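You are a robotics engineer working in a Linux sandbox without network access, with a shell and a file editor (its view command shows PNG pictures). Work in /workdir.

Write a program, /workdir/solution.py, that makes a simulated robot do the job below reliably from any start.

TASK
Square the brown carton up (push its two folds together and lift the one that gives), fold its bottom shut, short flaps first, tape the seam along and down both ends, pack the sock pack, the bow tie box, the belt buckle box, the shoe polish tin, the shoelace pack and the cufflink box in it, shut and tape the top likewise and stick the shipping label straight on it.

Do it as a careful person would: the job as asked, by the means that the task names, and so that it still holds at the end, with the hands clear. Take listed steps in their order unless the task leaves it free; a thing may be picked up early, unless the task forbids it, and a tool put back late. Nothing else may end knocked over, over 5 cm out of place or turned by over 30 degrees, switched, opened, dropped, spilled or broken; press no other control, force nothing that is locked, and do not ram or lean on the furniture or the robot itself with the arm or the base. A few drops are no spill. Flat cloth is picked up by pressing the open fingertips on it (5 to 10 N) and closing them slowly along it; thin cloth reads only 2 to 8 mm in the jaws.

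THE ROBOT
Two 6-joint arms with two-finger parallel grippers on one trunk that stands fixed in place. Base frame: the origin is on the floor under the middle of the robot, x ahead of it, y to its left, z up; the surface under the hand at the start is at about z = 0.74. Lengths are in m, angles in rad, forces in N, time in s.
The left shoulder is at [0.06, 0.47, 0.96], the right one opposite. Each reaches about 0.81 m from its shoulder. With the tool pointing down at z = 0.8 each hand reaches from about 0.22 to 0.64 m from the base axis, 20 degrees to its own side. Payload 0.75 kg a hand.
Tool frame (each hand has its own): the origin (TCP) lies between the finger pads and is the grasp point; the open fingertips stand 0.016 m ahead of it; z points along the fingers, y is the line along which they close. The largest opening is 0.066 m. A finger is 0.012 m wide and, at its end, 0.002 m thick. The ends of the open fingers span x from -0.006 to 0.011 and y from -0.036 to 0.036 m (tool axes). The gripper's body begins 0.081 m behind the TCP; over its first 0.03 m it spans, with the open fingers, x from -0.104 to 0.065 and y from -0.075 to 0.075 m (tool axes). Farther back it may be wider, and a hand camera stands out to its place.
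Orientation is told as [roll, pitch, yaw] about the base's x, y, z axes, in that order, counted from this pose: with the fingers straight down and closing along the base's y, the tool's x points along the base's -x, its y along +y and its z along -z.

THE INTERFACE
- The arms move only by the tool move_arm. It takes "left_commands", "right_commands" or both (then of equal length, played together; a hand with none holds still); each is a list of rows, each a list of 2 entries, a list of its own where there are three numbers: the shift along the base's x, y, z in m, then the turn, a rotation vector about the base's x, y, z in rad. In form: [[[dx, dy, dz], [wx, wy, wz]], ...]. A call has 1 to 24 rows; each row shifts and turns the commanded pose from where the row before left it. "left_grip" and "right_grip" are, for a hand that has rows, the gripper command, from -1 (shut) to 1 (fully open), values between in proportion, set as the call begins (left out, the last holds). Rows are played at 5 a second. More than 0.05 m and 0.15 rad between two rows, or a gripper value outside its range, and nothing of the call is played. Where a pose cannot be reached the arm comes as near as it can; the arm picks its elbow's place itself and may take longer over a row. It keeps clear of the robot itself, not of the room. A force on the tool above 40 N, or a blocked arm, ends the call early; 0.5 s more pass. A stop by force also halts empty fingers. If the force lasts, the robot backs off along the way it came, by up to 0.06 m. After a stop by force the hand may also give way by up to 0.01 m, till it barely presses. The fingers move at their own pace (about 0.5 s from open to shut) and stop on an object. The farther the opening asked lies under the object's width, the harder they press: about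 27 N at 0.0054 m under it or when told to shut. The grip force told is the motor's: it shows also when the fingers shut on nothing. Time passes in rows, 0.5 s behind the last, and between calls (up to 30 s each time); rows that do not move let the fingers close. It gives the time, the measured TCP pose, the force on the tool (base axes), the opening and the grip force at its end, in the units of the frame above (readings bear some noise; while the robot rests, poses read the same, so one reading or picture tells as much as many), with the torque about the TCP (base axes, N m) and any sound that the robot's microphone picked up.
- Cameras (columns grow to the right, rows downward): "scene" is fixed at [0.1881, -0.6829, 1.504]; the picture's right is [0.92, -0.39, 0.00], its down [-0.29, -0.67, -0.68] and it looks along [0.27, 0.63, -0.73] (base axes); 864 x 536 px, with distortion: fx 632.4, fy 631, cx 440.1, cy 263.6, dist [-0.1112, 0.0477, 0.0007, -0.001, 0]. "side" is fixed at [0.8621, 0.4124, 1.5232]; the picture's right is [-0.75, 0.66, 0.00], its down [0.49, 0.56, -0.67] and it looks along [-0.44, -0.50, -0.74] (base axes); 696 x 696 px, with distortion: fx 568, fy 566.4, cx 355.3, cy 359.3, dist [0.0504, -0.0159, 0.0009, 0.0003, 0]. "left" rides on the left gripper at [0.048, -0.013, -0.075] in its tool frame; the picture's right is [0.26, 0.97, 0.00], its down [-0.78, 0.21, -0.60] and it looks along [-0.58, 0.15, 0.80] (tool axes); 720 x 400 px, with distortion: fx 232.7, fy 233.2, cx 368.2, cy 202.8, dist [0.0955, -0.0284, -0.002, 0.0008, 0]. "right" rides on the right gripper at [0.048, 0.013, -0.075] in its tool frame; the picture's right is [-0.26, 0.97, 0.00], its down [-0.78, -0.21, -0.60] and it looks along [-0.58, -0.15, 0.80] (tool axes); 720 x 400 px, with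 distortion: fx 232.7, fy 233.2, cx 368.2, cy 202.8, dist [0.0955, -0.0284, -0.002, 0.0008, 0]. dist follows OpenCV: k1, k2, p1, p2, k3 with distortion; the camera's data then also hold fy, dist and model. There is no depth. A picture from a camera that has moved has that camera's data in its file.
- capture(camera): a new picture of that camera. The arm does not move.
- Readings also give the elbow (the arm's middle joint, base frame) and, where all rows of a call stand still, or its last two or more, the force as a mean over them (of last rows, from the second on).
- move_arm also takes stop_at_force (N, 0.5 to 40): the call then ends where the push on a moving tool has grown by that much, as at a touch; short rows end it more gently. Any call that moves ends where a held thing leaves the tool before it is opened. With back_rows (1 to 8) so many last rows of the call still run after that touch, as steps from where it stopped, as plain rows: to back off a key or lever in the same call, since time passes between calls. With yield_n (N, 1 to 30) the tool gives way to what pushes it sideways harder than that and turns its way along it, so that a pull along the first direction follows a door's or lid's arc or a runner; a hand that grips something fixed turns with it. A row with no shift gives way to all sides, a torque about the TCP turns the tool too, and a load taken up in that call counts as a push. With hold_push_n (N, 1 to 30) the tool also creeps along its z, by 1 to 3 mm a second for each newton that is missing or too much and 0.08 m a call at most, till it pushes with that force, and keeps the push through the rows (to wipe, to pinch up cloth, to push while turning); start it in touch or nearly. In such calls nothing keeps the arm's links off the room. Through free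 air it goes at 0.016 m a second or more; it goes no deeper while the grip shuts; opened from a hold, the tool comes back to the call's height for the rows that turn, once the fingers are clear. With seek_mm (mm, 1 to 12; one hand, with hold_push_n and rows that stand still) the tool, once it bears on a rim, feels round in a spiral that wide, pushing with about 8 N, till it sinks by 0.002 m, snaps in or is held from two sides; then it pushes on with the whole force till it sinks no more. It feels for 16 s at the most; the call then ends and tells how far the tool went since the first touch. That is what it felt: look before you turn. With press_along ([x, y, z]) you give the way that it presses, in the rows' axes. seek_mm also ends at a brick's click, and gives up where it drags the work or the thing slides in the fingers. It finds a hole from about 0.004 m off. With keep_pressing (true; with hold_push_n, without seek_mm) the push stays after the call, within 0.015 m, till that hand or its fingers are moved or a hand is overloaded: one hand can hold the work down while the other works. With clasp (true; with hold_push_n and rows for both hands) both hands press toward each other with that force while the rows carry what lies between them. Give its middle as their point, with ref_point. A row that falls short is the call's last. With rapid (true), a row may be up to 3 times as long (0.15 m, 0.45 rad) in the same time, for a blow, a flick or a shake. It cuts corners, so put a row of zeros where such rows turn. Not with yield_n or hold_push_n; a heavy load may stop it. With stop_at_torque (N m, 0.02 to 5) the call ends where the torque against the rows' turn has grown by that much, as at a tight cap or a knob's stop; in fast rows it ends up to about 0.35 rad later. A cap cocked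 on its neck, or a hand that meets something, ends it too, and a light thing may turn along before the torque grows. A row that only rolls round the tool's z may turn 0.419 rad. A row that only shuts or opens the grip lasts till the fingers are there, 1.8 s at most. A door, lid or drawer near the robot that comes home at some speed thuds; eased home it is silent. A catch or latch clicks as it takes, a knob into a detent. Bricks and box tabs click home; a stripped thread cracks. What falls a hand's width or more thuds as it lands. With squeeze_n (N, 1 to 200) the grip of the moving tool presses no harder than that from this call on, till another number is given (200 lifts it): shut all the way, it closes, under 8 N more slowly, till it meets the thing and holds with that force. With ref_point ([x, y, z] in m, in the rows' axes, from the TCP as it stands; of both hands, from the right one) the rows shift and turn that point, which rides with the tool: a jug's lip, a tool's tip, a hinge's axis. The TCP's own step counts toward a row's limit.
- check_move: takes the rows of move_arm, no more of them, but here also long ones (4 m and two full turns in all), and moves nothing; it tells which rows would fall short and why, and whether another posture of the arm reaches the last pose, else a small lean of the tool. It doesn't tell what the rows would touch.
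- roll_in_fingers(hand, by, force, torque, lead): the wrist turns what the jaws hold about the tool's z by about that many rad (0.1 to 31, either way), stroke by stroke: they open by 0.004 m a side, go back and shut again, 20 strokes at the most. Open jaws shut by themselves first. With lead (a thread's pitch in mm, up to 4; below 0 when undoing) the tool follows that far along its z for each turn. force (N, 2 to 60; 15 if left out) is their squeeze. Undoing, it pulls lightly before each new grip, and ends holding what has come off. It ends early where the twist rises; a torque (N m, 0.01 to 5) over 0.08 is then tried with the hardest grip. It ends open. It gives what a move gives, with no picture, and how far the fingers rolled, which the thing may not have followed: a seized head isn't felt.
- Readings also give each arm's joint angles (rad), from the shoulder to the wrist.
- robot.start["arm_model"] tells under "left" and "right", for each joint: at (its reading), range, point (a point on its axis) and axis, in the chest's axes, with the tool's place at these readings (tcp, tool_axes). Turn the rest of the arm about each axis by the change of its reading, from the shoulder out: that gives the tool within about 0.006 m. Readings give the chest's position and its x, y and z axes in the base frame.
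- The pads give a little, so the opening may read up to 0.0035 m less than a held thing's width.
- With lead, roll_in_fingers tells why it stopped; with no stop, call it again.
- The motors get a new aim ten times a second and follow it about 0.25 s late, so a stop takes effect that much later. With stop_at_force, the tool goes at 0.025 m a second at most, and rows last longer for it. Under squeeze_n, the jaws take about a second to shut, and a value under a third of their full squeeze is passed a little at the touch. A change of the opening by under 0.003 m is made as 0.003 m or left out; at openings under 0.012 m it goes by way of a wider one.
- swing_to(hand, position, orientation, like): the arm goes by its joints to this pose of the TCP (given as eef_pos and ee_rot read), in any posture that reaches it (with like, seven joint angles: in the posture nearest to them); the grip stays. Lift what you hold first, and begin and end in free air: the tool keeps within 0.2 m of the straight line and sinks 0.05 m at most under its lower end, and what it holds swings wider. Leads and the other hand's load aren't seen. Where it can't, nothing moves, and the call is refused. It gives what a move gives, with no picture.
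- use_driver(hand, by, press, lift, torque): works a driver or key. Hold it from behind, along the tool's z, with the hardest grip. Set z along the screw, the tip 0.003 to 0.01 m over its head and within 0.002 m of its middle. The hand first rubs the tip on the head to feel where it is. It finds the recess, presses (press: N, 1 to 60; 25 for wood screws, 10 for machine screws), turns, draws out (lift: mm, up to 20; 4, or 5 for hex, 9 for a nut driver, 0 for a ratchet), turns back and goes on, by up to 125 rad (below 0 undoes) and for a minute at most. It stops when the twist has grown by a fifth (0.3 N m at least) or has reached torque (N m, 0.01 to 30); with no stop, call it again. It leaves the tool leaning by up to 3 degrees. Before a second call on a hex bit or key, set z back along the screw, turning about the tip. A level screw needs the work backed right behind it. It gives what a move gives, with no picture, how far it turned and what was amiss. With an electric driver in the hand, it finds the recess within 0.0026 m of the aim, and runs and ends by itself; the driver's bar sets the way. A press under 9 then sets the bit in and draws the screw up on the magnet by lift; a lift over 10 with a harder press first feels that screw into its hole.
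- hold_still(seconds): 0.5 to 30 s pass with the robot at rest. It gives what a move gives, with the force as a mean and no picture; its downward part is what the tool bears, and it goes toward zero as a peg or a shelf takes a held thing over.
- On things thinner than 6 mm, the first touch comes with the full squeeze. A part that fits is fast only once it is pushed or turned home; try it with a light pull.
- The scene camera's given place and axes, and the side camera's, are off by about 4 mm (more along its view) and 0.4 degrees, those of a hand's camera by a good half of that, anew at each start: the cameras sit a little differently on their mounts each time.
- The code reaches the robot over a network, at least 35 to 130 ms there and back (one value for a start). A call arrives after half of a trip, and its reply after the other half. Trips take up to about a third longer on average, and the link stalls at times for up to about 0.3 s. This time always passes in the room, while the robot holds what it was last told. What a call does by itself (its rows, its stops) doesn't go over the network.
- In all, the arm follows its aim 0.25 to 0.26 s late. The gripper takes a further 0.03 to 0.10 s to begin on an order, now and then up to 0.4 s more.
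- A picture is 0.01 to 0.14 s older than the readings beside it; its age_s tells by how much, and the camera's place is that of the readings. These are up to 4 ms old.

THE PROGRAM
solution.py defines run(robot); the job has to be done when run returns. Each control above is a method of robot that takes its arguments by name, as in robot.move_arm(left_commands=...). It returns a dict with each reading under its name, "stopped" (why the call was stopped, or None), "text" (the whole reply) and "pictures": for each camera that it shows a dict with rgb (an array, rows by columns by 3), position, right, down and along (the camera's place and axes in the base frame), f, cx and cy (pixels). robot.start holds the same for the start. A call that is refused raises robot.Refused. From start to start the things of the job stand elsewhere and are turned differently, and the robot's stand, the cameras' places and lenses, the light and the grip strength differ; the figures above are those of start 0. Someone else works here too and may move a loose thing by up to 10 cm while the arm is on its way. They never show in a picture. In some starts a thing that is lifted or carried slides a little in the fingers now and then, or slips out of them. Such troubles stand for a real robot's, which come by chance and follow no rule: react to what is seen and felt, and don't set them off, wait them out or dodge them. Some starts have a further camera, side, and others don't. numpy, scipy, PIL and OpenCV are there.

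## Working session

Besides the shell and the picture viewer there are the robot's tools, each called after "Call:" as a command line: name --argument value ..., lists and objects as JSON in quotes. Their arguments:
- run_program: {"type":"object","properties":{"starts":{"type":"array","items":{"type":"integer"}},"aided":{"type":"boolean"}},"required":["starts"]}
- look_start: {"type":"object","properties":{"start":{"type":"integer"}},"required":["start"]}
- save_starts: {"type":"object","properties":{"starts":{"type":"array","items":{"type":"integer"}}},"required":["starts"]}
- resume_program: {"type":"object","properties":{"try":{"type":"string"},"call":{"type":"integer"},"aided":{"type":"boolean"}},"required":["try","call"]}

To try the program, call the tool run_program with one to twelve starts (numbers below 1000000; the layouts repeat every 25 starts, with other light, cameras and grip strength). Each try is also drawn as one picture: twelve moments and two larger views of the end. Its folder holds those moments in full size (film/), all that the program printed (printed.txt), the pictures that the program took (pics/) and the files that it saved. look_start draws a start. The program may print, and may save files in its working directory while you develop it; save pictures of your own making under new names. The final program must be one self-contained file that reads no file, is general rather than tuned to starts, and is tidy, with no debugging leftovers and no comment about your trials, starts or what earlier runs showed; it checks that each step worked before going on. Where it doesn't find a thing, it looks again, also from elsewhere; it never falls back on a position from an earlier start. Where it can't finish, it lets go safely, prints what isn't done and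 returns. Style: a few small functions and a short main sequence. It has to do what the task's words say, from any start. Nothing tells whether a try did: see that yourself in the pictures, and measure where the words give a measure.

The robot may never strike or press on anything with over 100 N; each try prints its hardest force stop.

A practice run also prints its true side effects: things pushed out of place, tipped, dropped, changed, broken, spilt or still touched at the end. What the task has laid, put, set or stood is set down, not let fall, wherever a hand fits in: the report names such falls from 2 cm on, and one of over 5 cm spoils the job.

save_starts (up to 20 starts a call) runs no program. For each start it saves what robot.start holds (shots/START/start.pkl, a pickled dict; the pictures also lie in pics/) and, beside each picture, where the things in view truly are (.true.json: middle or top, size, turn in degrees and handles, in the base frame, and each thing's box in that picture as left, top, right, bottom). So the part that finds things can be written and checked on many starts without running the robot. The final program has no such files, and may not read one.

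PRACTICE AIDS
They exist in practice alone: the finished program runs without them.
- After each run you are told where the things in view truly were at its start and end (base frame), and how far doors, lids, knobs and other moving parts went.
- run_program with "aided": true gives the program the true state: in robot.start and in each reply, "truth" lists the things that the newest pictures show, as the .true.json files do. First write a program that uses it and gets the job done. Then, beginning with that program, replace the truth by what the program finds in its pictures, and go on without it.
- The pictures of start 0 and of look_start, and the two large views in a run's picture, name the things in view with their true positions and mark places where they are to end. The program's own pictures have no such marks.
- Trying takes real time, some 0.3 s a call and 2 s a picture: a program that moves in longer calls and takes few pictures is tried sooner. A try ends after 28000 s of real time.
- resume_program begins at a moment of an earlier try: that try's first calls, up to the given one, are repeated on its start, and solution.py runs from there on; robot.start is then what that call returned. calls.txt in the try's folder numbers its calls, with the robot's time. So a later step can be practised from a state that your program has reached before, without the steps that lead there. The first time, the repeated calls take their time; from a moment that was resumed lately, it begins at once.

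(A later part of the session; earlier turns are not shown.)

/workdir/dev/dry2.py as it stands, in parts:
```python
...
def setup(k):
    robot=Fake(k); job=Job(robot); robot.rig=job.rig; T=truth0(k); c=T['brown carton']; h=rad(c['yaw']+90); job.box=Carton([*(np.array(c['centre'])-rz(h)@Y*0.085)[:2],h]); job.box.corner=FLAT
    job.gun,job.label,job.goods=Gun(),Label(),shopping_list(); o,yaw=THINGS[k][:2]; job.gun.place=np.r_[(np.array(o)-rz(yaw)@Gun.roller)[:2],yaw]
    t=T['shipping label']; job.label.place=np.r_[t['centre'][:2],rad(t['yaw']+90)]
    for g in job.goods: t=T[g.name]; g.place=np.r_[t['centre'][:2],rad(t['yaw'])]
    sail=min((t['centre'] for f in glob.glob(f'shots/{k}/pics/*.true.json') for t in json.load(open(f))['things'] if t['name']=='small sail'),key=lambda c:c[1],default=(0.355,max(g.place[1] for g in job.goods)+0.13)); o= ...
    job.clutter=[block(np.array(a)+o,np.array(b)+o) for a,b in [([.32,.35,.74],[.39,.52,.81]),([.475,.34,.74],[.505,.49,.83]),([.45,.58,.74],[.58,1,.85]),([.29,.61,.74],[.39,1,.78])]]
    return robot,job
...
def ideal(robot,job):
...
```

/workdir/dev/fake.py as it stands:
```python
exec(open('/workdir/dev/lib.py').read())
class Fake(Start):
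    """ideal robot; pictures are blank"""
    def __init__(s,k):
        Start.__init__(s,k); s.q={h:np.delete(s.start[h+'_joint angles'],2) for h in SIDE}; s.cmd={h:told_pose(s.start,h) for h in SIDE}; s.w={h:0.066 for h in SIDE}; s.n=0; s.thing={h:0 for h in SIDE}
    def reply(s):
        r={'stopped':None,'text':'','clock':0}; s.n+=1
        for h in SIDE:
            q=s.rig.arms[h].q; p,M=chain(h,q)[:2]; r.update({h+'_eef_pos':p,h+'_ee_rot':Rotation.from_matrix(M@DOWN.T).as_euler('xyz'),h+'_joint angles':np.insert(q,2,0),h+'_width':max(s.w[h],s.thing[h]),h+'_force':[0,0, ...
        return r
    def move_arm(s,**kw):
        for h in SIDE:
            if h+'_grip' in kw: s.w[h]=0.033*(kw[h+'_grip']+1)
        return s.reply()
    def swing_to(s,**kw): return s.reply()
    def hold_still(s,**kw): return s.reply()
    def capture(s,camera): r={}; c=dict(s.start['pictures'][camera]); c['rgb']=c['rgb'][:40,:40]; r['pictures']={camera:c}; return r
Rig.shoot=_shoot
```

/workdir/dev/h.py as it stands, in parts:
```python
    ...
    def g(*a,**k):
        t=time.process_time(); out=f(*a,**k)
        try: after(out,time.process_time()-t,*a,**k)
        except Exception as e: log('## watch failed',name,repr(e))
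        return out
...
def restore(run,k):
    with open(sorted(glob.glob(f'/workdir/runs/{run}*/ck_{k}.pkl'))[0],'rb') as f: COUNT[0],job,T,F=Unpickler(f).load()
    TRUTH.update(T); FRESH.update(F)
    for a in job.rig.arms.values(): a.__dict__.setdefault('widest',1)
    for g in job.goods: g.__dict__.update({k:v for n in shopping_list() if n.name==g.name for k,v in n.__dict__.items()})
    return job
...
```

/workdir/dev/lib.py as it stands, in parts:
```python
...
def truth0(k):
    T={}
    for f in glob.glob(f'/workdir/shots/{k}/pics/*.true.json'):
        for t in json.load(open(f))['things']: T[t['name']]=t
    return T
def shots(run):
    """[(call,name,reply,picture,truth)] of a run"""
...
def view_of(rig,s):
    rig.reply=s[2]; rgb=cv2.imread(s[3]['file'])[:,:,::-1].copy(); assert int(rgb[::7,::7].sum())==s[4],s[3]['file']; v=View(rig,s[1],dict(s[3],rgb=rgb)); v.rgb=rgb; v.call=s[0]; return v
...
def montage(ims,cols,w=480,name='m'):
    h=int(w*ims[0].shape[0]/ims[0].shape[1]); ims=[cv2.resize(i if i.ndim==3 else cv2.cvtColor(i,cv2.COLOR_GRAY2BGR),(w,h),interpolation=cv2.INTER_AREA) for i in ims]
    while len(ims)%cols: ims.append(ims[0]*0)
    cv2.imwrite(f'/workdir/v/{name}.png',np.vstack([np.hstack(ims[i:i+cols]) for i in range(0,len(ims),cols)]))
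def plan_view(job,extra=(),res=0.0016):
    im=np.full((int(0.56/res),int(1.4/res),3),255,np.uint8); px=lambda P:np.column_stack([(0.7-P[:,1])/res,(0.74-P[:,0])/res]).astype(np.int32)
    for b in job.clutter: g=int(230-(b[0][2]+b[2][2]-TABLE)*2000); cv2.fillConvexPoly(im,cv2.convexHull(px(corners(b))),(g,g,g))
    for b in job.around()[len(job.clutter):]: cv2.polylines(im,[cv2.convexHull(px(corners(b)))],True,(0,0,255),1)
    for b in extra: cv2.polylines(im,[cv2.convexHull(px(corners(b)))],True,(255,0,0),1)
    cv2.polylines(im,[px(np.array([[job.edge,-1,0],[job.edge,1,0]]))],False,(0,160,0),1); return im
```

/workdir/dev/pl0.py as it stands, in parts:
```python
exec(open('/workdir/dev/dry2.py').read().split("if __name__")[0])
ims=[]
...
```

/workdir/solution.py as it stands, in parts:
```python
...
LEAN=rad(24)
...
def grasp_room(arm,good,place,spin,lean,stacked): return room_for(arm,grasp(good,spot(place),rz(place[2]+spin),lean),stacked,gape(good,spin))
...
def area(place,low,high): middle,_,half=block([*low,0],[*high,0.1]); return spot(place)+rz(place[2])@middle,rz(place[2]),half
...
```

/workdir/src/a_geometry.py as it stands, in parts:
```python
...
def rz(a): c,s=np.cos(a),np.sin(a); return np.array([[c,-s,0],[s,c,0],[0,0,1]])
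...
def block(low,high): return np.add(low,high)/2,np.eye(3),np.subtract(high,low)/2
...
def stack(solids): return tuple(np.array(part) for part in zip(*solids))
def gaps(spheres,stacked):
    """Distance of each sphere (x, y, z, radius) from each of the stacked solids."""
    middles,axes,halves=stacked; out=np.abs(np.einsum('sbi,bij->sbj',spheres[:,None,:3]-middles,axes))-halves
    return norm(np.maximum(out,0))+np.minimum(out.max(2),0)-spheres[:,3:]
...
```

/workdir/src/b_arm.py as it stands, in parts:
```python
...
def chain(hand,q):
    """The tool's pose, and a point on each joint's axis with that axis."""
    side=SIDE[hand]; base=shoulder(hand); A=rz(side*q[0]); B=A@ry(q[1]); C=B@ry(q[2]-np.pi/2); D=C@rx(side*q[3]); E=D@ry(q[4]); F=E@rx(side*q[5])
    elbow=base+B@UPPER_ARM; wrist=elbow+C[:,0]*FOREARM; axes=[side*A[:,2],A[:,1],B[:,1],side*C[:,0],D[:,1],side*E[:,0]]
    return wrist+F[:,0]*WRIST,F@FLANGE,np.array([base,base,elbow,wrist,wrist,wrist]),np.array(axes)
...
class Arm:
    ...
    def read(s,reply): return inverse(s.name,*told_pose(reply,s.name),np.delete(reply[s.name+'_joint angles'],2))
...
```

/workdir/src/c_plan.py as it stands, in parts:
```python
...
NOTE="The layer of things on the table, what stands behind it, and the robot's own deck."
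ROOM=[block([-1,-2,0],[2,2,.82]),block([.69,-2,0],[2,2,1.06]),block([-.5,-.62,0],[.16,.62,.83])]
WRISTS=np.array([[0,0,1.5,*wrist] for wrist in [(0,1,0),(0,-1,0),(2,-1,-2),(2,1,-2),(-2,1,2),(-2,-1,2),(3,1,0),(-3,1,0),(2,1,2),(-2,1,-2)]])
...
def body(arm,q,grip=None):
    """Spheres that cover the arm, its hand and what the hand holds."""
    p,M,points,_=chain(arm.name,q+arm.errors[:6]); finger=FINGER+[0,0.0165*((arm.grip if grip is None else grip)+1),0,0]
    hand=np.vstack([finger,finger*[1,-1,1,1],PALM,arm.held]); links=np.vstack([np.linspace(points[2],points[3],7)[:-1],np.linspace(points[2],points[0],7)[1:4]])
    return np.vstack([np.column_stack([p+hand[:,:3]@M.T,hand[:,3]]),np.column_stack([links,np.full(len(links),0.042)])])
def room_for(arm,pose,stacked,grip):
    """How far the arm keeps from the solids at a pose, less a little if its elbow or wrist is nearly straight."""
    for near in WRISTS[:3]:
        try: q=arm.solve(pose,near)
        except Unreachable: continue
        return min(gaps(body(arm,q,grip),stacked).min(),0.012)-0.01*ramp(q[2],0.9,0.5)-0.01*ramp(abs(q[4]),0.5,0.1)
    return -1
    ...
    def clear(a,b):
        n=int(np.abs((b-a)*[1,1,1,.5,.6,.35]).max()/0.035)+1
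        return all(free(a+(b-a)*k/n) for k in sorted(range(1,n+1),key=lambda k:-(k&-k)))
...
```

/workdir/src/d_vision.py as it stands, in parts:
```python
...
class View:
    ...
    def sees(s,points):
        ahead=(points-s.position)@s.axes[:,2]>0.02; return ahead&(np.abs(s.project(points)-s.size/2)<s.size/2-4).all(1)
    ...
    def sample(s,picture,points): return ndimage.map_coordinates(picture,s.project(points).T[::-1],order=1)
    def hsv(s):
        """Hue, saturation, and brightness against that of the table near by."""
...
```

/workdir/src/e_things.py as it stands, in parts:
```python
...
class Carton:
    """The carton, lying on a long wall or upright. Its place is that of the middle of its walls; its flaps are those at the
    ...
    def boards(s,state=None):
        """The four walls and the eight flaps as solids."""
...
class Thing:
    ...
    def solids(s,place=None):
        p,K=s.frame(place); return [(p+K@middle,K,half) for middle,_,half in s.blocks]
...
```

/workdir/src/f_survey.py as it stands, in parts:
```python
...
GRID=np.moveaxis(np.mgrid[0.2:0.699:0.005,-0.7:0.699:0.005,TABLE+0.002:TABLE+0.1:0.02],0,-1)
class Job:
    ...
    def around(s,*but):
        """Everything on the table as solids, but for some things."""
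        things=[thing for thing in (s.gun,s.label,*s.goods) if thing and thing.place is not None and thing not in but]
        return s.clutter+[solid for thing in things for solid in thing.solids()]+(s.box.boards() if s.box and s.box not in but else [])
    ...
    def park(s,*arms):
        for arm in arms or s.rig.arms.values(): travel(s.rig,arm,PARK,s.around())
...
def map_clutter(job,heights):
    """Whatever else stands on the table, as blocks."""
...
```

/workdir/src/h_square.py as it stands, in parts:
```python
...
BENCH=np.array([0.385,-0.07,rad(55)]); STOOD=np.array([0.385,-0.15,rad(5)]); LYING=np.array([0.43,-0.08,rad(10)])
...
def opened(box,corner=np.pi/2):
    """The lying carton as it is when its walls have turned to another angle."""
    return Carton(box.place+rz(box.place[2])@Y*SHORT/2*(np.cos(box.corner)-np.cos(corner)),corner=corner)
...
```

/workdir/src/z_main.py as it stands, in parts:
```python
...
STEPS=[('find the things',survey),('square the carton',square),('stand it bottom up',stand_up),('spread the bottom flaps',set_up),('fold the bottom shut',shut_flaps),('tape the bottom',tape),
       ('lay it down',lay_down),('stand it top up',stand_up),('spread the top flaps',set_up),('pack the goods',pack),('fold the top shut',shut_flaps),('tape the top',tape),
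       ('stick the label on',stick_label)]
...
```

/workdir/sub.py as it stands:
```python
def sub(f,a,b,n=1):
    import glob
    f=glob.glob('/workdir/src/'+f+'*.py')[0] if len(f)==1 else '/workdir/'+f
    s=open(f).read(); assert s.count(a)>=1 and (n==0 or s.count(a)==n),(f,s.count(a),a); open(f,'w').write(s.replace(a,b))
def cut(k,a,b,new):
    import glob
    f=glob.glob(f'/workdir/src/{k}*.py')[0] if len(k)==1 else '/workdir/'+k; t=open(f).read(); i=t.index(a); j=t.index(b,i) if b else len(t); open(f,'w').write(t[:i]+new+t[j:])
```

View /workdir/v/m.png

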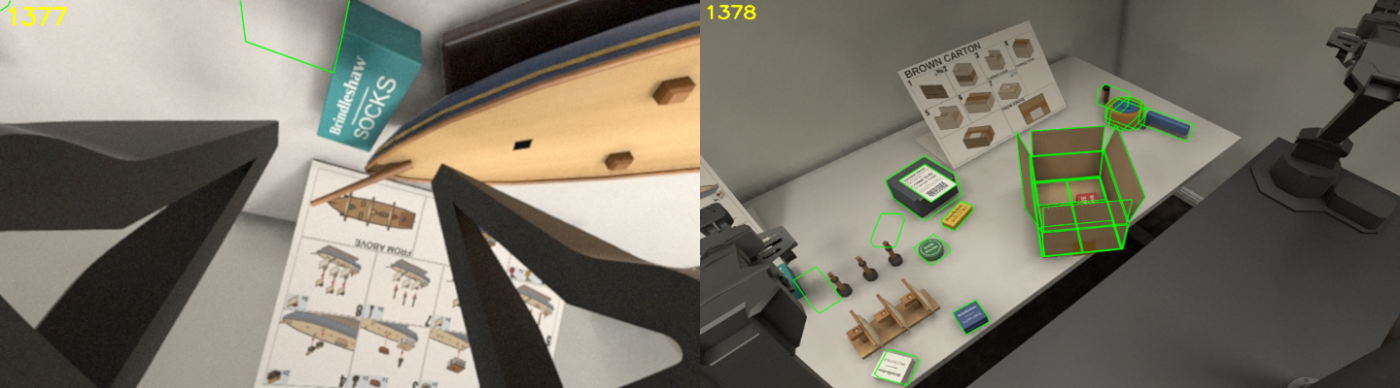

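```bash
cd /workdir && cat dev/lib.py && cat > /tmp/a.py <<'E'
exec(open('/workdir/dev/lib.py').read())
job=restore('078_start1',1); rig=job.rig
deck=stack(ROOM[2:3])
for h,q in [('left',[1.2,.66,2.37,.72,-1.44,-1.66]),('left',[.45,.72,2.73,-.77,-1.79,-1.79]),('left',[1.63,.35,2.27,-2.11,.99,-.02]),('left',[1.28,.18,2.6,-1.1,.95,2.69]),('left',[1.26,.23,2.51,-1.12,.98,2.7]),('right',[1.99,.83,.93,-1.24,1.53,.55])]:
    a=rig.arms[h]; a.errors=a.errors*0; b=body(a,np.array(q),0); g=gaps(b,deck)[:,0]; k=g.argmin(); print(h,q,'gap %.3f'%g[k],k,b[k],'wrist',chain(h,np.array(q))[2][3])
E
python3 /tmp/a.py; ./rows 078_start1 884 897 q | cut -c1-190
```

```text
import glob,os,json,pickle,sys
os.makedirs('/tmp/off',exist_ok=True); os.chdir('/tmp/off')
for f in sorted(glob.glob('/workdir/src/*.py')): exec(compile(open(f).read(),f,'exec'))
RESUME=None; SNAP=''; exec(open('/workdir/dev/h.py').read()); os.chdir('/workdir')
class Start:
    class Refused(Exception): pass
    def __init__(s,k): s.start=pickle.load(open(f'/workdir/shots/{k}/start.pkl','rb'))
def truth0(k):
    T={}
    for f in glob.glob(f'/workdir/shots/{k}/pics/*.true.json'):
        for t in json.load(open(f))['things']: T[t['name']]=t
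    return T
def shots(run):
    """[(call,name,reply,picture,truth)] of a run"""
    d=sorted(glob.glob(f'/workdir/runs/{run}*'))[-1]; out=[]; f=open(d+'/shots.pkl','rb'); pics={}
    for p in sorted(glob.glob(d+'/pics/*.png')): pics.setdefault(p.split('_')[-1][:-4],[]).append(p)
    while True:
        try: out.append(pickle.load(f))
        except EOFError: break
    cache=d+'/sums.pkl'
    if os.path.exists(cache): sums=pickle.load(open(cache,'rb'))
    else:
        sums={(n,int(cv2.imread(p)[::7,::7].sum())):p for n in pics for p in pics[n]}; pickle.dump(sums,open(cache,'wb'))
    for s in out: s[3]['file']=sums.get((s[1],s[4]))
    out=[s for s in out if s[3]['file']]
    return out
def view_of(rig,s):
    rig.reply=s[2]; rgb=cv2.imread(s[3]['file'])[:,:,::-1].copy(); assert int(rgb[::7,::7].sum())==s[4],s[3]['file']; v=View(rig,s[1],dict(s[3],rgb=rgb)); v.rgb=rgb; v.call=s[0]; return v
def sketch(v,hulls,im=None,col=(0,255,0)):
    im=(255*(v.rgb[:,:,::-1]/255.)**0.8).astype(np.uint8).copy() if im is None else im
    for P in hulls:
        if ((P-v.position)@v.axes[:,2]).min()>0.01: cv2.polylines(im,[cv2.convexHull((np.clip(v.project(P),-2000,2000)*16).astype(np.int32))],True,col,1,cv2.LINE_AA,4)
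    return im
def montage(ims,cols,w=480,name='m'):
    h=int(w*ims[0].shape[0]/ims[0].shape[1]); ims=[cv2.resize(i if i.ndim==3 else cv2.cvtColor(i,cv2.COLOR_GRAY2BGR),(w,h),interpolation=cv2.INTER_AREA) for i in ims]
    while len(ims)%cols: ims.append(ims[0]*0)
    cv2.imwrite(f'/workdir/v/{name}.png',np.vstack([np.hstack(ims[i:i+cols]) for i in range(0,len(ims),cols)]))
def plan_view(job,extra=(),res=0.0016):
    im=np.full((int(0.56/res),int(1.4/res),3),255,np.uint8); px=lambda P:np.column_stack([(0.7-P[:,1])/res,(0.74-P[:,0])/res]).astype(np.int32)
    for b in job.clutter: g=int(230-(b[0][2]+b[2][2]-TABLE)*2000); cv2.fillConvexPoly(im,cv2.convexHull(px(corners(b))),(g,g,g))
    for b in job.around()[len(job.clutter):]: cv2.polylines(im,[cv2.convexHull(px(corners(b)))],True,(0,0,255),1)
    for b in extra: cv2.polylines(im,[cv2.convexHull(px(corners(b)))],True,(255,0,0),1)
    cv2.polylines(im,[px(np.array([[job.edge,-1,0],[job.edge,1,0]]))],False,(0,160,0),1); return im
left [1.2, 0.66, 2.37, 0.72, -1.44, -1.66] gap -0.010 21 [0.156 0.224 0.862 0.042] wrist [0.156 0.224 0.862]
left [0.45, 0.72, 2.73, -0.77, -1.79, -1.79] gap -0.004 22 [0.141 0.288 0.859 0.033] wrist [0.196 0.404 0.86 ]
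left [1.63, 0.35, 2.27, -2.11, 0.99, -0.02] gap -0.007 22 [0.057 0.09  0.856 0.033] wrist [0.042 0.162 0.961]
left [1.28, 0.18, 2.6, -1.1, 0.95, 2.69] gap -0.001 24 [0.168 0.285 0.843 0.016] wrist [0.123 0.261 0.964]
left [1.26, 0.23, 2.51, -1.12, 0.98, 2.7] gap 0.011 24 [0.184 0.26  0.843 0.016] wrist [0.135 0.238 0.962]
right [1.99, 0.83, 0.93, -1.24, 1.53, 0.55] gap 0.121 16 [-0.092  0.092  0.974  0.023] wrist [-0.166  0.038  1.062]
884 m r at [.146 .077 1.07] err [3 -4 0] push [-0. -0. -3.] w .0218 q [1.76 .62 1.07 -1.2 1.53 .39] F [2.5, -1.6, -1.7]
885 m r at [.133 .084 1.07] err [-1 -2 3] w .0218 q [1.78 .65 1.01 -1.2 1.55 .38] F [2.8, -13.5, -6.2]
886 m r at [.129 .089 1.054] err [-1 0 -1] w .0218 q [1.79 .68 1.01 -1.21 1.54 .42] F [.8, -7.1, -4.0]
 rip
887 m l at [.398 -.035 .948] err [-4 -3 0] push [-3.4 2.2 -9.] w .0 q [.88 .66 1.04 .32 1.06 -1.51] F [-6.3, 6.2, 17.2]
888 m r at [.145 .081 1.052] err [10 -5 -3] push [5. -3.3 -0.] w .0244 q [1.76 .65 1.07 -1.21 1.52 .43] F [-6.7, 2.5, -3.7]
 rip
889 m r at [.146 .077 1.048] err [2 -4 -5] push [5. -3.3 -0.] w .0251 q [1.76 .62 1.13 -1.21 1.5 .46] F [-8.6, 21.1, -2.9]
## 889 roll_down False 1s
890 m l at [.4 -.035 .948] err [-2 -4 0] push [0. 0. -9.] w .0 q [.88 .66 1.03 .31 1.06 -1.52] F [-5.2, 2.4, 16.2]
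891 m r at [.091 -.019 1.099] err [2 -3 0] w .0255 q [1.92 .31 1.47 -1.17 1.65 .54] F [-3.2, 13.2, -3.2]
 !! 891 ['heard: snap']
892 m l at [.4 -.032 .989] err [-3 0 -9] w .0 q [.88 .66 .9 .29 1.21 -1.45] F [-.5, 1.2, -5.6]
893 m l at [.496 .59 1.066] err [360 -176 40] w .0 q [-.3 -.04 1.69 .11 .93 -.64] F [8.7, 3.5, 2.7]
894 m l at [.135 .762 1.028] err [-2 -4 2] w .0 q [-1.29 -.62 2.36 -.02 .7 .02] F [1.3, 4.9, 2.2]
895 m r at [.325 -.219 1.161] err [-1 -5 1] w .0225 q [.32 -.21 1.74 .91 1.41 .5] F [8.5, 3.5, .8]
896 m r at [.49 -.471 .875] err [-1 -2 1] w .0218 q [-.23 .26 2.4 2.31 .71 .22] F [1.9, -.4, .9]
897 m r at [.485 -.51 .857] err [-2 -3 1] w .0218 q [-.28 .29 2.43 2.5 .69 .26] F [1.8, .8, -.3]
```

```bash
cd /workdir && ls runs | tail -22 | tr '\n' ' '; cat > /tmp/a.py <<'E'
exec(open('/workdir/dev/lib.py').read())
ims=[]
for run in sys.argv[1:]:
    job=restore(run,1); rig=job.rig; S=[s for s in shots(run) if s[0]<=COUNT[0]]; views=[view_of(rig,s) for s in S[1:]]
    points=GRID.reshape(-1,3); votes=0
    for view in views:
        _,saturation,value=view.hsv(); votes+=view.sees(points)&(view.sample(((saturation<0.13)&(value>0.6)).astype(np.float32),points)>0.9)
    full=votes.reshape(GRID.shape[:3])<2
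    ims.append(plan_view(job))
    map_clutter(job,0.02*(full*np.arange(1,6)).max(2)); print(len(views),len(job.clutter))
    T=truth0(int(run.split('start')[1])); ex=[]
    for n,t in T.items():
        if 'centre' in t and 'size' in t and ('kit' in n or 'mast' in n): ex.append((np.array(t['centre']),rz(rad(t['yaw'])),np.array(t['size'])/2)); 
    ims.append(plan_view(job,ex))
print([(n,t.get('size'),t.get('centre')) for n,t in T.items() if 'carton' not in n][:30])
montage(ims,2,760)
E
python3 /tmp/a.py 078_start1 078_start0 067_start24
```

```text
062_start24 063_start24 064_start24 065_start1 065_start13 065_start2 065_start9 066_start9 067_start24 068_start24 069_start24 070_start24 071_start24 072_start24 073_start0 074_start0 075_start0 076_start0 077_start0 078_start0 078_start1 079_start1 29 221
29 238
29 211
[('sock pack', [0.085, 0.05, 0.038], [0.289, 0.184, 0.759]), ('bow tie box', [0.085, 0.048, 0.026], [0.507, 0.162, 0.753]), ('belt buckle box', [0.056, 0.05, 0.024], [0.39, 0.277, 0.752]), ('shoe polish tin', [0.053, 0.053, 0.022], [0.467, 0.264, 0.751]), ('shoelace pack', [0.075, 0.034, 0.02], [0.601, 0.116, 0.75]), ('cufflink box', [0.05, 0.044, 0.03], [0.305, 0.275, 0.755]), ('shipping label', [0.076, 0.114, 0.0], [0.59, 0.225, 0.815]), ('small sail', [0.041, 0.096, 0.043], [0.355, 0.436, 0.779]), ('topmast', [0.028, 0.028, 0.087], [0.49, 0.355, 0.783])]
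```

View /workdir/v/m.png

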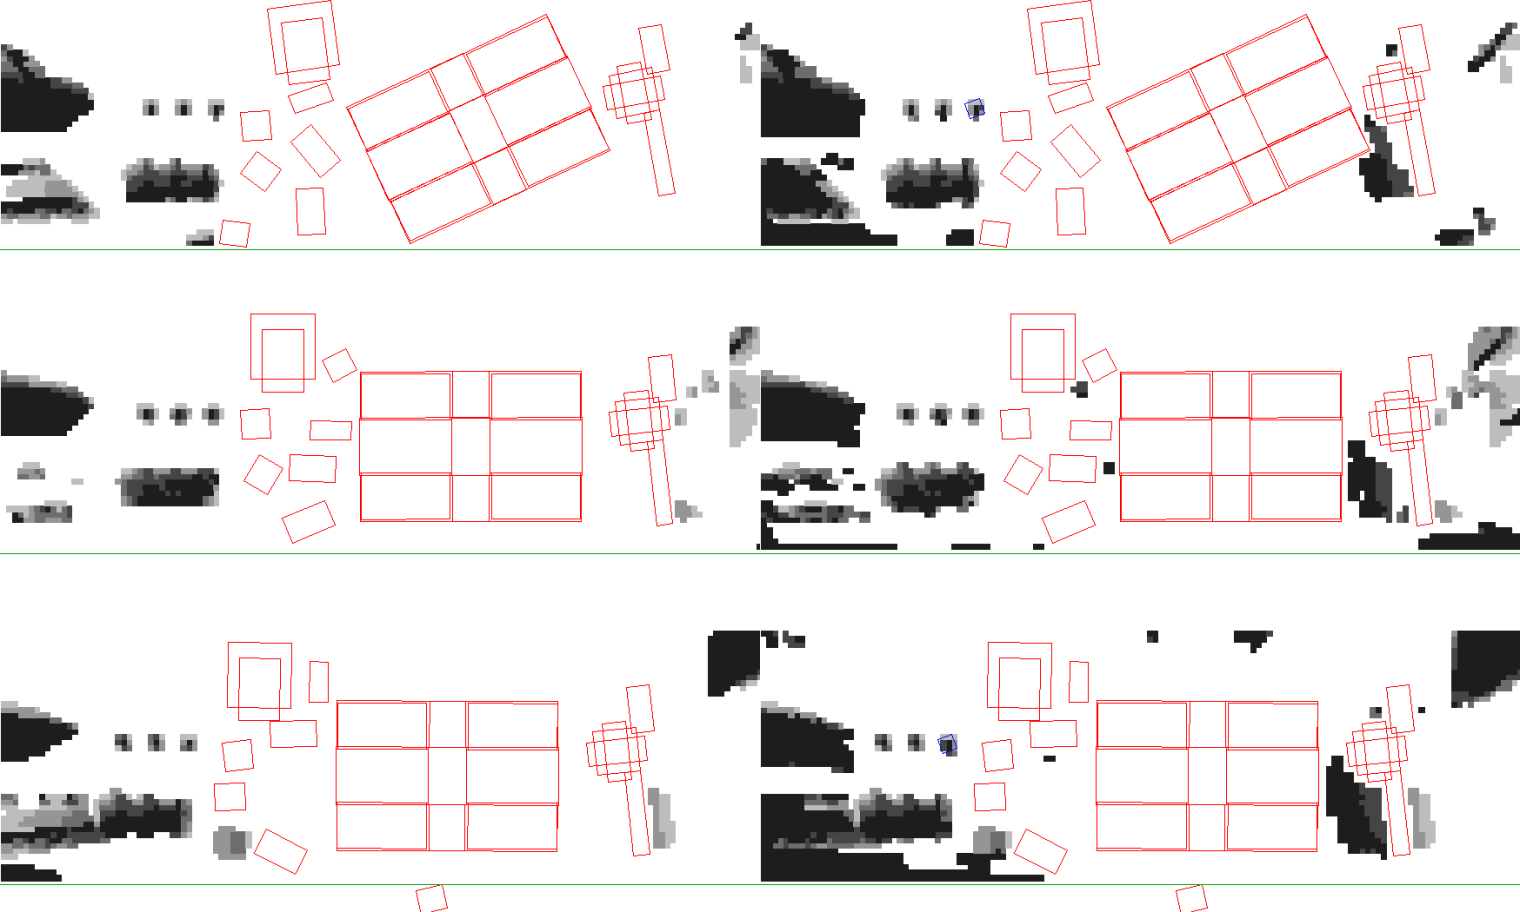

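```bash
cd /workdir && cat dry; cat dev/dry2.py; cat dev/h2.py | cut -c1-260
```

```text
#!/bin/bash
# dry [LAST]: all layouts
cd /workdir; export LAST=${1:-99}
python3 dev/dry2.py 0 1 2 3 4 5 6 7 8 9 10 11 12 > /tmp/d1.txt 2>&1 &  python3 dev/dry2.py 13 14 15 16 17 18 19 20 21 22 23 24 > /tmp/d2.txt 2>&1; wait; cat /tmp/d1.txt /tmp/d2.txt
"""whole job with an ideal robot and perfect sight on the layouts given"""
exec(open('/workdir/dev/fake.py').read())
import warnings
THINGS=pickle.load(open('/workdir/dev/guns.pkl','rb'))
def setup(k):
    robot=Fake(k); job=Job(robot); robot.rig=job.rig; T=truth0(k); c=T['brown carton']; h=rad(c['yaw']+90); job.box=Carton([*(np.array(c['centre'])-rz(h)@Y*0.085)[:2],h]); job.box.corner=FLAT
    job.gun,job.label,job.goods=Gun(),Label(),shopping_list(); o,yaw=THINGS[k][:2]; job.gun.place=np.r_[(np.array(o)-rz(yaw)@Gun.roller)[:2],yaw]
    t=T['shipping label']; job.label.place=np.r_[t['centre'][:2],rad(t['yaw']+90)]
    for g in job.goods: t=T[g.name]; g.place=np.r_[t['centre'][:2],rad(t['yaw'])]
    sail=min((t['centre'] for f in glob.glob(f'shots/{k}/pics/*.true.json') for t in json.load(open(f))['things'] if t['name']=='small sail'),key=lambda c:c[1],default=(0.355,max(g.place[1] for g in job.goods)+0.13)); o=np.array([sail[0]-.355,sail[1]-.381,0]); job.edge=0.235+o[0]
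    job.clutter=[block(np.array(a)+o,np.array(b)+o) for a,b in [([.32,.35,.74],[.39,.52,.81]),([.475,.34,.74],[.505,.49,.83]),([.45,.58,.74],[.58,1,.85]),([.29,.61,.74],[.39,1,.78])]]
    return robot,job
class Blank:
    def __init__(s,name): s.name=name
def ideal(robot,job):
    global measure_seat,holding,slide,tape_gaps,label_skew
    tape_gaps=lambda *a:0; label_skew=lambda job:0
    Rig.shoot=lambda s,name:Blank(name); Carton.find=lambda s,*a:1; Thing.find=lambda s,*a:True; measure_seat=lambda rig:Seat(rig.right,(0.15,-0.005,0)).load(); holding=lambda *a:True
    def width(s,arm):
        f=sys._getframe(1); names=[f.f_code.co_name,f.f_back.f_code.co_name]
        if 'lay_tape' in names: robot.pry=getattr(robot,'pry',0)+0.00006; return 0.02+robot.pry
        return 0.02 if 'take_gun' in names else 0.002
    Rig.width=width
    def slide2(rig,arm,start,goal,solids):
        ok=slide0(rig,arm,start,goal,solids); drag=sys._getframe(1).f_code.co_name=='make_room'; ok and NOTES.append('drag' if drag else 'slide'+arm.name[0])
        if ok and drag:
            b=job.box; c=spot(b.place,0.011); e=start-c; other=c-e; u=unit(goal-other); b.place=np.r_[(goal-u*0.135)[:2]-(goal-start)[:2]/2,wrap(np.arctan2(-u[0],u[1]),np.pi)]
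        return ok
    slide=slide2
slide0=slide; NOTES=[]; fp0=free_place
def free_place(*a): NOTES.append('aside'); return fp0(*a)
if __name__=='__main__':
    last=int(os.environ.get('LAST',99))
    for k in map(int,sys.argv[1:] or range(25)):
        robot,job=setup(k); ideal(robot,job); NOTES.clear(); t=time.time(); out='ok'; job.park()
        for n,(name,step) in list(enumerate(STEPS))[1:last+1]:
            try: step(job)
            except Trouble as e: out=f'{n} {name}: {e} @'+'>'.join(f.name for f in traceback.extract_tb(e.__traceback__)[1:5]); break
        if out!='ok': cv2.imwrite(f'/tmp/off/plan{k}.png',plan_view(job,[area(BENCH,[-0.11,-0.145],[0.11,0.145])]))
        print(k,out,{n:NOTES.count(n) for n in set(NOTES)},robot.n,f'{time.time()-t:.0f}s',flush=True)
def thing_error(s):
    t=TRUTH.get({'tape gun':'blue tape gun','label':'shipping label'}.get(s.name,s.name))
    if not t or s.place is None: return ''
    p,K=s.frame(); yaw=t['yaw']
    if s.name=='tape gun': p=p+K@[-0.041,-0.008,0]; period=360
    elif s.name=='label': yaw+=90; period=180
    else: period=1e-3 if s.round else 90 if s.size[0]<0.06 else 180
    return f"ERR {np.round((p-t['centre'])[:2]*1000).astype(int)} {wrap(deg(s.place[2])-yaw,period):.0f}"
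watch('match',lambda out,t,*a:SHARE.__setitem__(0,out[1]))
watch('find',lambda out,t,s,views,*a:log('##',COUNT[0],s.name,out,f'{SHARE[0]:.2f} {t:.1f}s',s.place,thing_error(s)),Thing)
watch('measure_seat',lambda out,t,*a:log('##',COUNT[0],'seat',out.slip,f'{SHARE[0]:.2f}'))
_withdraw=withdraw
def withdraw(job):
    if sys.exc_info()[1]: log('## TROUBLE',COUNT[0],repr(sys.exc_info()[1]),'>'.join(f.name for f in traceback.extract_tb(sys.exc_info()[2])))
    _withdraw(job)
for _n in ('tape_gaps','label_skew','is_packed','put_aside','free_up','slide','set_down','take','roll_up','roll_down','hold_down'): watch(_n,lambda out,t,*a,_n=_n:log('##',COUNT[0],_n,out,*[x.name for x in a if isinstance(x,Good)],f'{t:.0f}s'))
watch('box_moved',lambda out,t,*a:log('##',COUNT[0],'moved',out),Job)
```

```bash
cd /workdir && cat > /tmp/e.py <<'E'
exec(open('/workdir/sub.py').read())
sub('c',"ROOM=[block([-1,-2,0],[2,2,.82]),block([.69,-2,0],[2,2,1.06]),block([-.5,-.62,0],[.16,.62,.83])]","ROOM=[block([-1,-2,0],[2,2,.82]),block([.69,-2,0],[2,2,1.06]),block([-.5,-.62,0],[.16,.62,.83])]; DECK=stack(ROOM[2:])")
sub('c',"        return min(gaps(body(arm,q,grip),stacked).min(),0.012)-","        spheres=body(arm,q,grip); return min(gaps(spheres,stacked).min(),gaps(spheres,DECK).min()*2-0.025,0.012)-")
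E
python3 /tmp/e.py; cat > dev/aside.py <<'E'
"""plans after squaring, for the layouts given"""
import sys; ARGS=sys.argv[1:]; sys.argv=sys.argv[:1]; __name__='x'; exec(open('/workdir/dev/dry2.py').read())
fp1=free_place
def free_place(job,arm,good,zone,lean):
    place=fp1(job,arm,good,zone,lean); st=stack(job.around(good,job.box)+Carton(BENCH,True,True).boards())
    INFO.append(f"{good.name[:4]}@{place[0]:.2f},{place[1]:.2f}:{1000*grasp_room(arm,good,place,0,LEAN,st):.0f}"); return place
for k in map(int,ARGS):
    robot,job=setup(k); ideal(robot,job); NOTES.clear(); INFO=[]; out='ok'; job.park(); before=[s for g in job.goods for s in g.solids()]+job.box.boards()[:3]; flat=[]
    for n,(name,step) in list(enumerate(STEPS))[1:int(os.environ.get('LAST',3))+1]:
        try:
            step(job)
            if n==1: flat=[area(opened(job.box,0).place,[-0.145,-0.205],[0.145,0.25])]
        except Trouble as e: out=f'{n} {e}'; break
    im=plan_view(job,before+flat,0.002); cv2.putText(im,str(k),(640,30),0,1,(0,0,0),2); cv2.imwrite(f'/tmp/off/plan{k}.png',im)
    print(k,out,'drag',NOTES.count('drag'),'slides',sum(n.startswith('slide') for n in NOTES),*INFO,flush=True)
E
cat > aside <<'E'
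#!/bin/bash
cd /workdir; python3 dev/aside.py 0 1 2 3 4 5 6 7 8 9 10 11 12 > /tmp/d1.txt 2>&1 &  python3 dev/aside.py 13 14 15 16 17 18 19 20 21 22 23 24 > /tmp/d2.txt 2>&1; wait; cat /tmp/d1.txt /tmp/d2.txt
python3 -c "
import cv2,numpy as np
ims=[cv2.imread(f'/tmp/off/plan{k}.png')[:,30:] for k in range(25)]; ims+=[ims[0]*0]*3
cv2.imwrite('/workdir/v/m.png',cv2.resize(np.vstack([np.hstack(ims[i:i+4]) for i in range(0,28,4)]),None,fx=0.72,fy=0.72,interpolation=cv2.INTER_AREA))"
E
chmod +x aside; time LAST=9 ./aside
```

```text
0 ok drag 0 slides 1 bow @0.34,0.25:11 sock@0.32,0.15:12 shoe@0.54,0.14:12 cuff@0.42,0.14:10
1 ok drag 2 slides 1 bow @0.46,0.15:8 sock@0.33,0.15:12
2 9 there is no room to grasp the belt buckle box drag 0 slides 1 bow @0.62,0.18:12 sock@0.62,0.27:12 shoe@0.27,0.33:12 shoe@0.27,0.21:12 cuff@0.28,0.12:11 belt@0.46,0.10:1
3 ok drag 1 slides 0 bow @0.59,0.21:12 sock@0.27,0.09:7 shoe@0.51,0.09:12
4 ok drag 2 slides 0 bow @0.62,0.24:12 sock@0.28,0.19:12 shoe@0.52,0.08:12
5 ok drag 0 slides 1 bow @0.44,0.14:12 sock@0.27,0.10:12 shoe@0.62,0.26:12 belt@0.62,0.34:12
6 ok drag 2 slides 0 bow @0.46,0.12:12 sock@0.28,0.13:12
7 9 there is no room to grasp the shoelace pack drag 0 slides 0 bow @0.49,0.13:12 sock@0.27,0.10:12 shoe@0.62,0.26:12
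8 ok drag 0 slides 0 bow @0.62,0.26:12 sock@0.27,0.10:12 shoe@0.50,0.09:9
9 1 there is no room to put the shoe polish tin aside drag 0 slides 0 sock@0.32,0.28:12 cuff@0.32,0.14:12 belt@0.42,0.32:3
10 ok drag 0 slides 2 bow @0.51,0.10:12 sock@0.40,0.13:12 shoe@0.52,0.27:12
11 9 there is no room to grasp the shoelace pack drag 0 slides 0 bow @0.32,0.49:12 sock@0.39,0.14:12 belt@0.42,0.20:12
12 ok drag 0 slides 0 bow @0.49,0.12:12 sock@0.51,0.20:12 shoe@0.61,0.27:12
13 ok drag 1 slides 0 bow @0.62,0.31:12 sock@0.27,0.10:12 shoe@0.53,0.07:12
14 ok drag 1 slides 1 sock@0.32,0.14:12 shoe@0.42,0.19:12
15 ok drag 0 slides 0 sock@0.28,0.15:11 bow @0.62,0.33:12
16 ok drag 1 slides 0 bow @0.62,0.30:12 sock@0.62,0.38:12 shoe@0.47,0.10:4
17 ok drag 0 slides 0 bow @0.62,0.24:12 sock@0.62,0.33:12 shoe@0.51,0.09:12
18 ok drag 1 slides 0 bow @0.32,0.50:12 sock@0.33,0.15:12
19 ok drag 1 slides 1 bow @0.32,0.38:10 sock@0.62,0.32:5 shoe@0.51,0.07:8 cuff@0.32,0.14:12
20 ok drag 0 slides 1 bow @0.44,0.15:12 shoe@0.57,0.12:12
21 ok drag 0 slides 1 bow @0.62,0.27:12 sock@0.28,0.13:12 shoe@0.49,0.13:10
22 ok drag 0 slides 1 bow @0.32,0.49:12 sock@0.37,0.15:12 shoe@0.54,0.14:12
23 ok drag 0 slides 0 bow @0.32,0.18:8 sock@0.45,0.15:8 shoe@0.32,0.49:12
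24 ok drag 0 slides 1 bow @0.62,0.36:12 shoe@0.62,0.51:12
real	2m17.161s
user	3m58.942s
sys	0m0.664s
```

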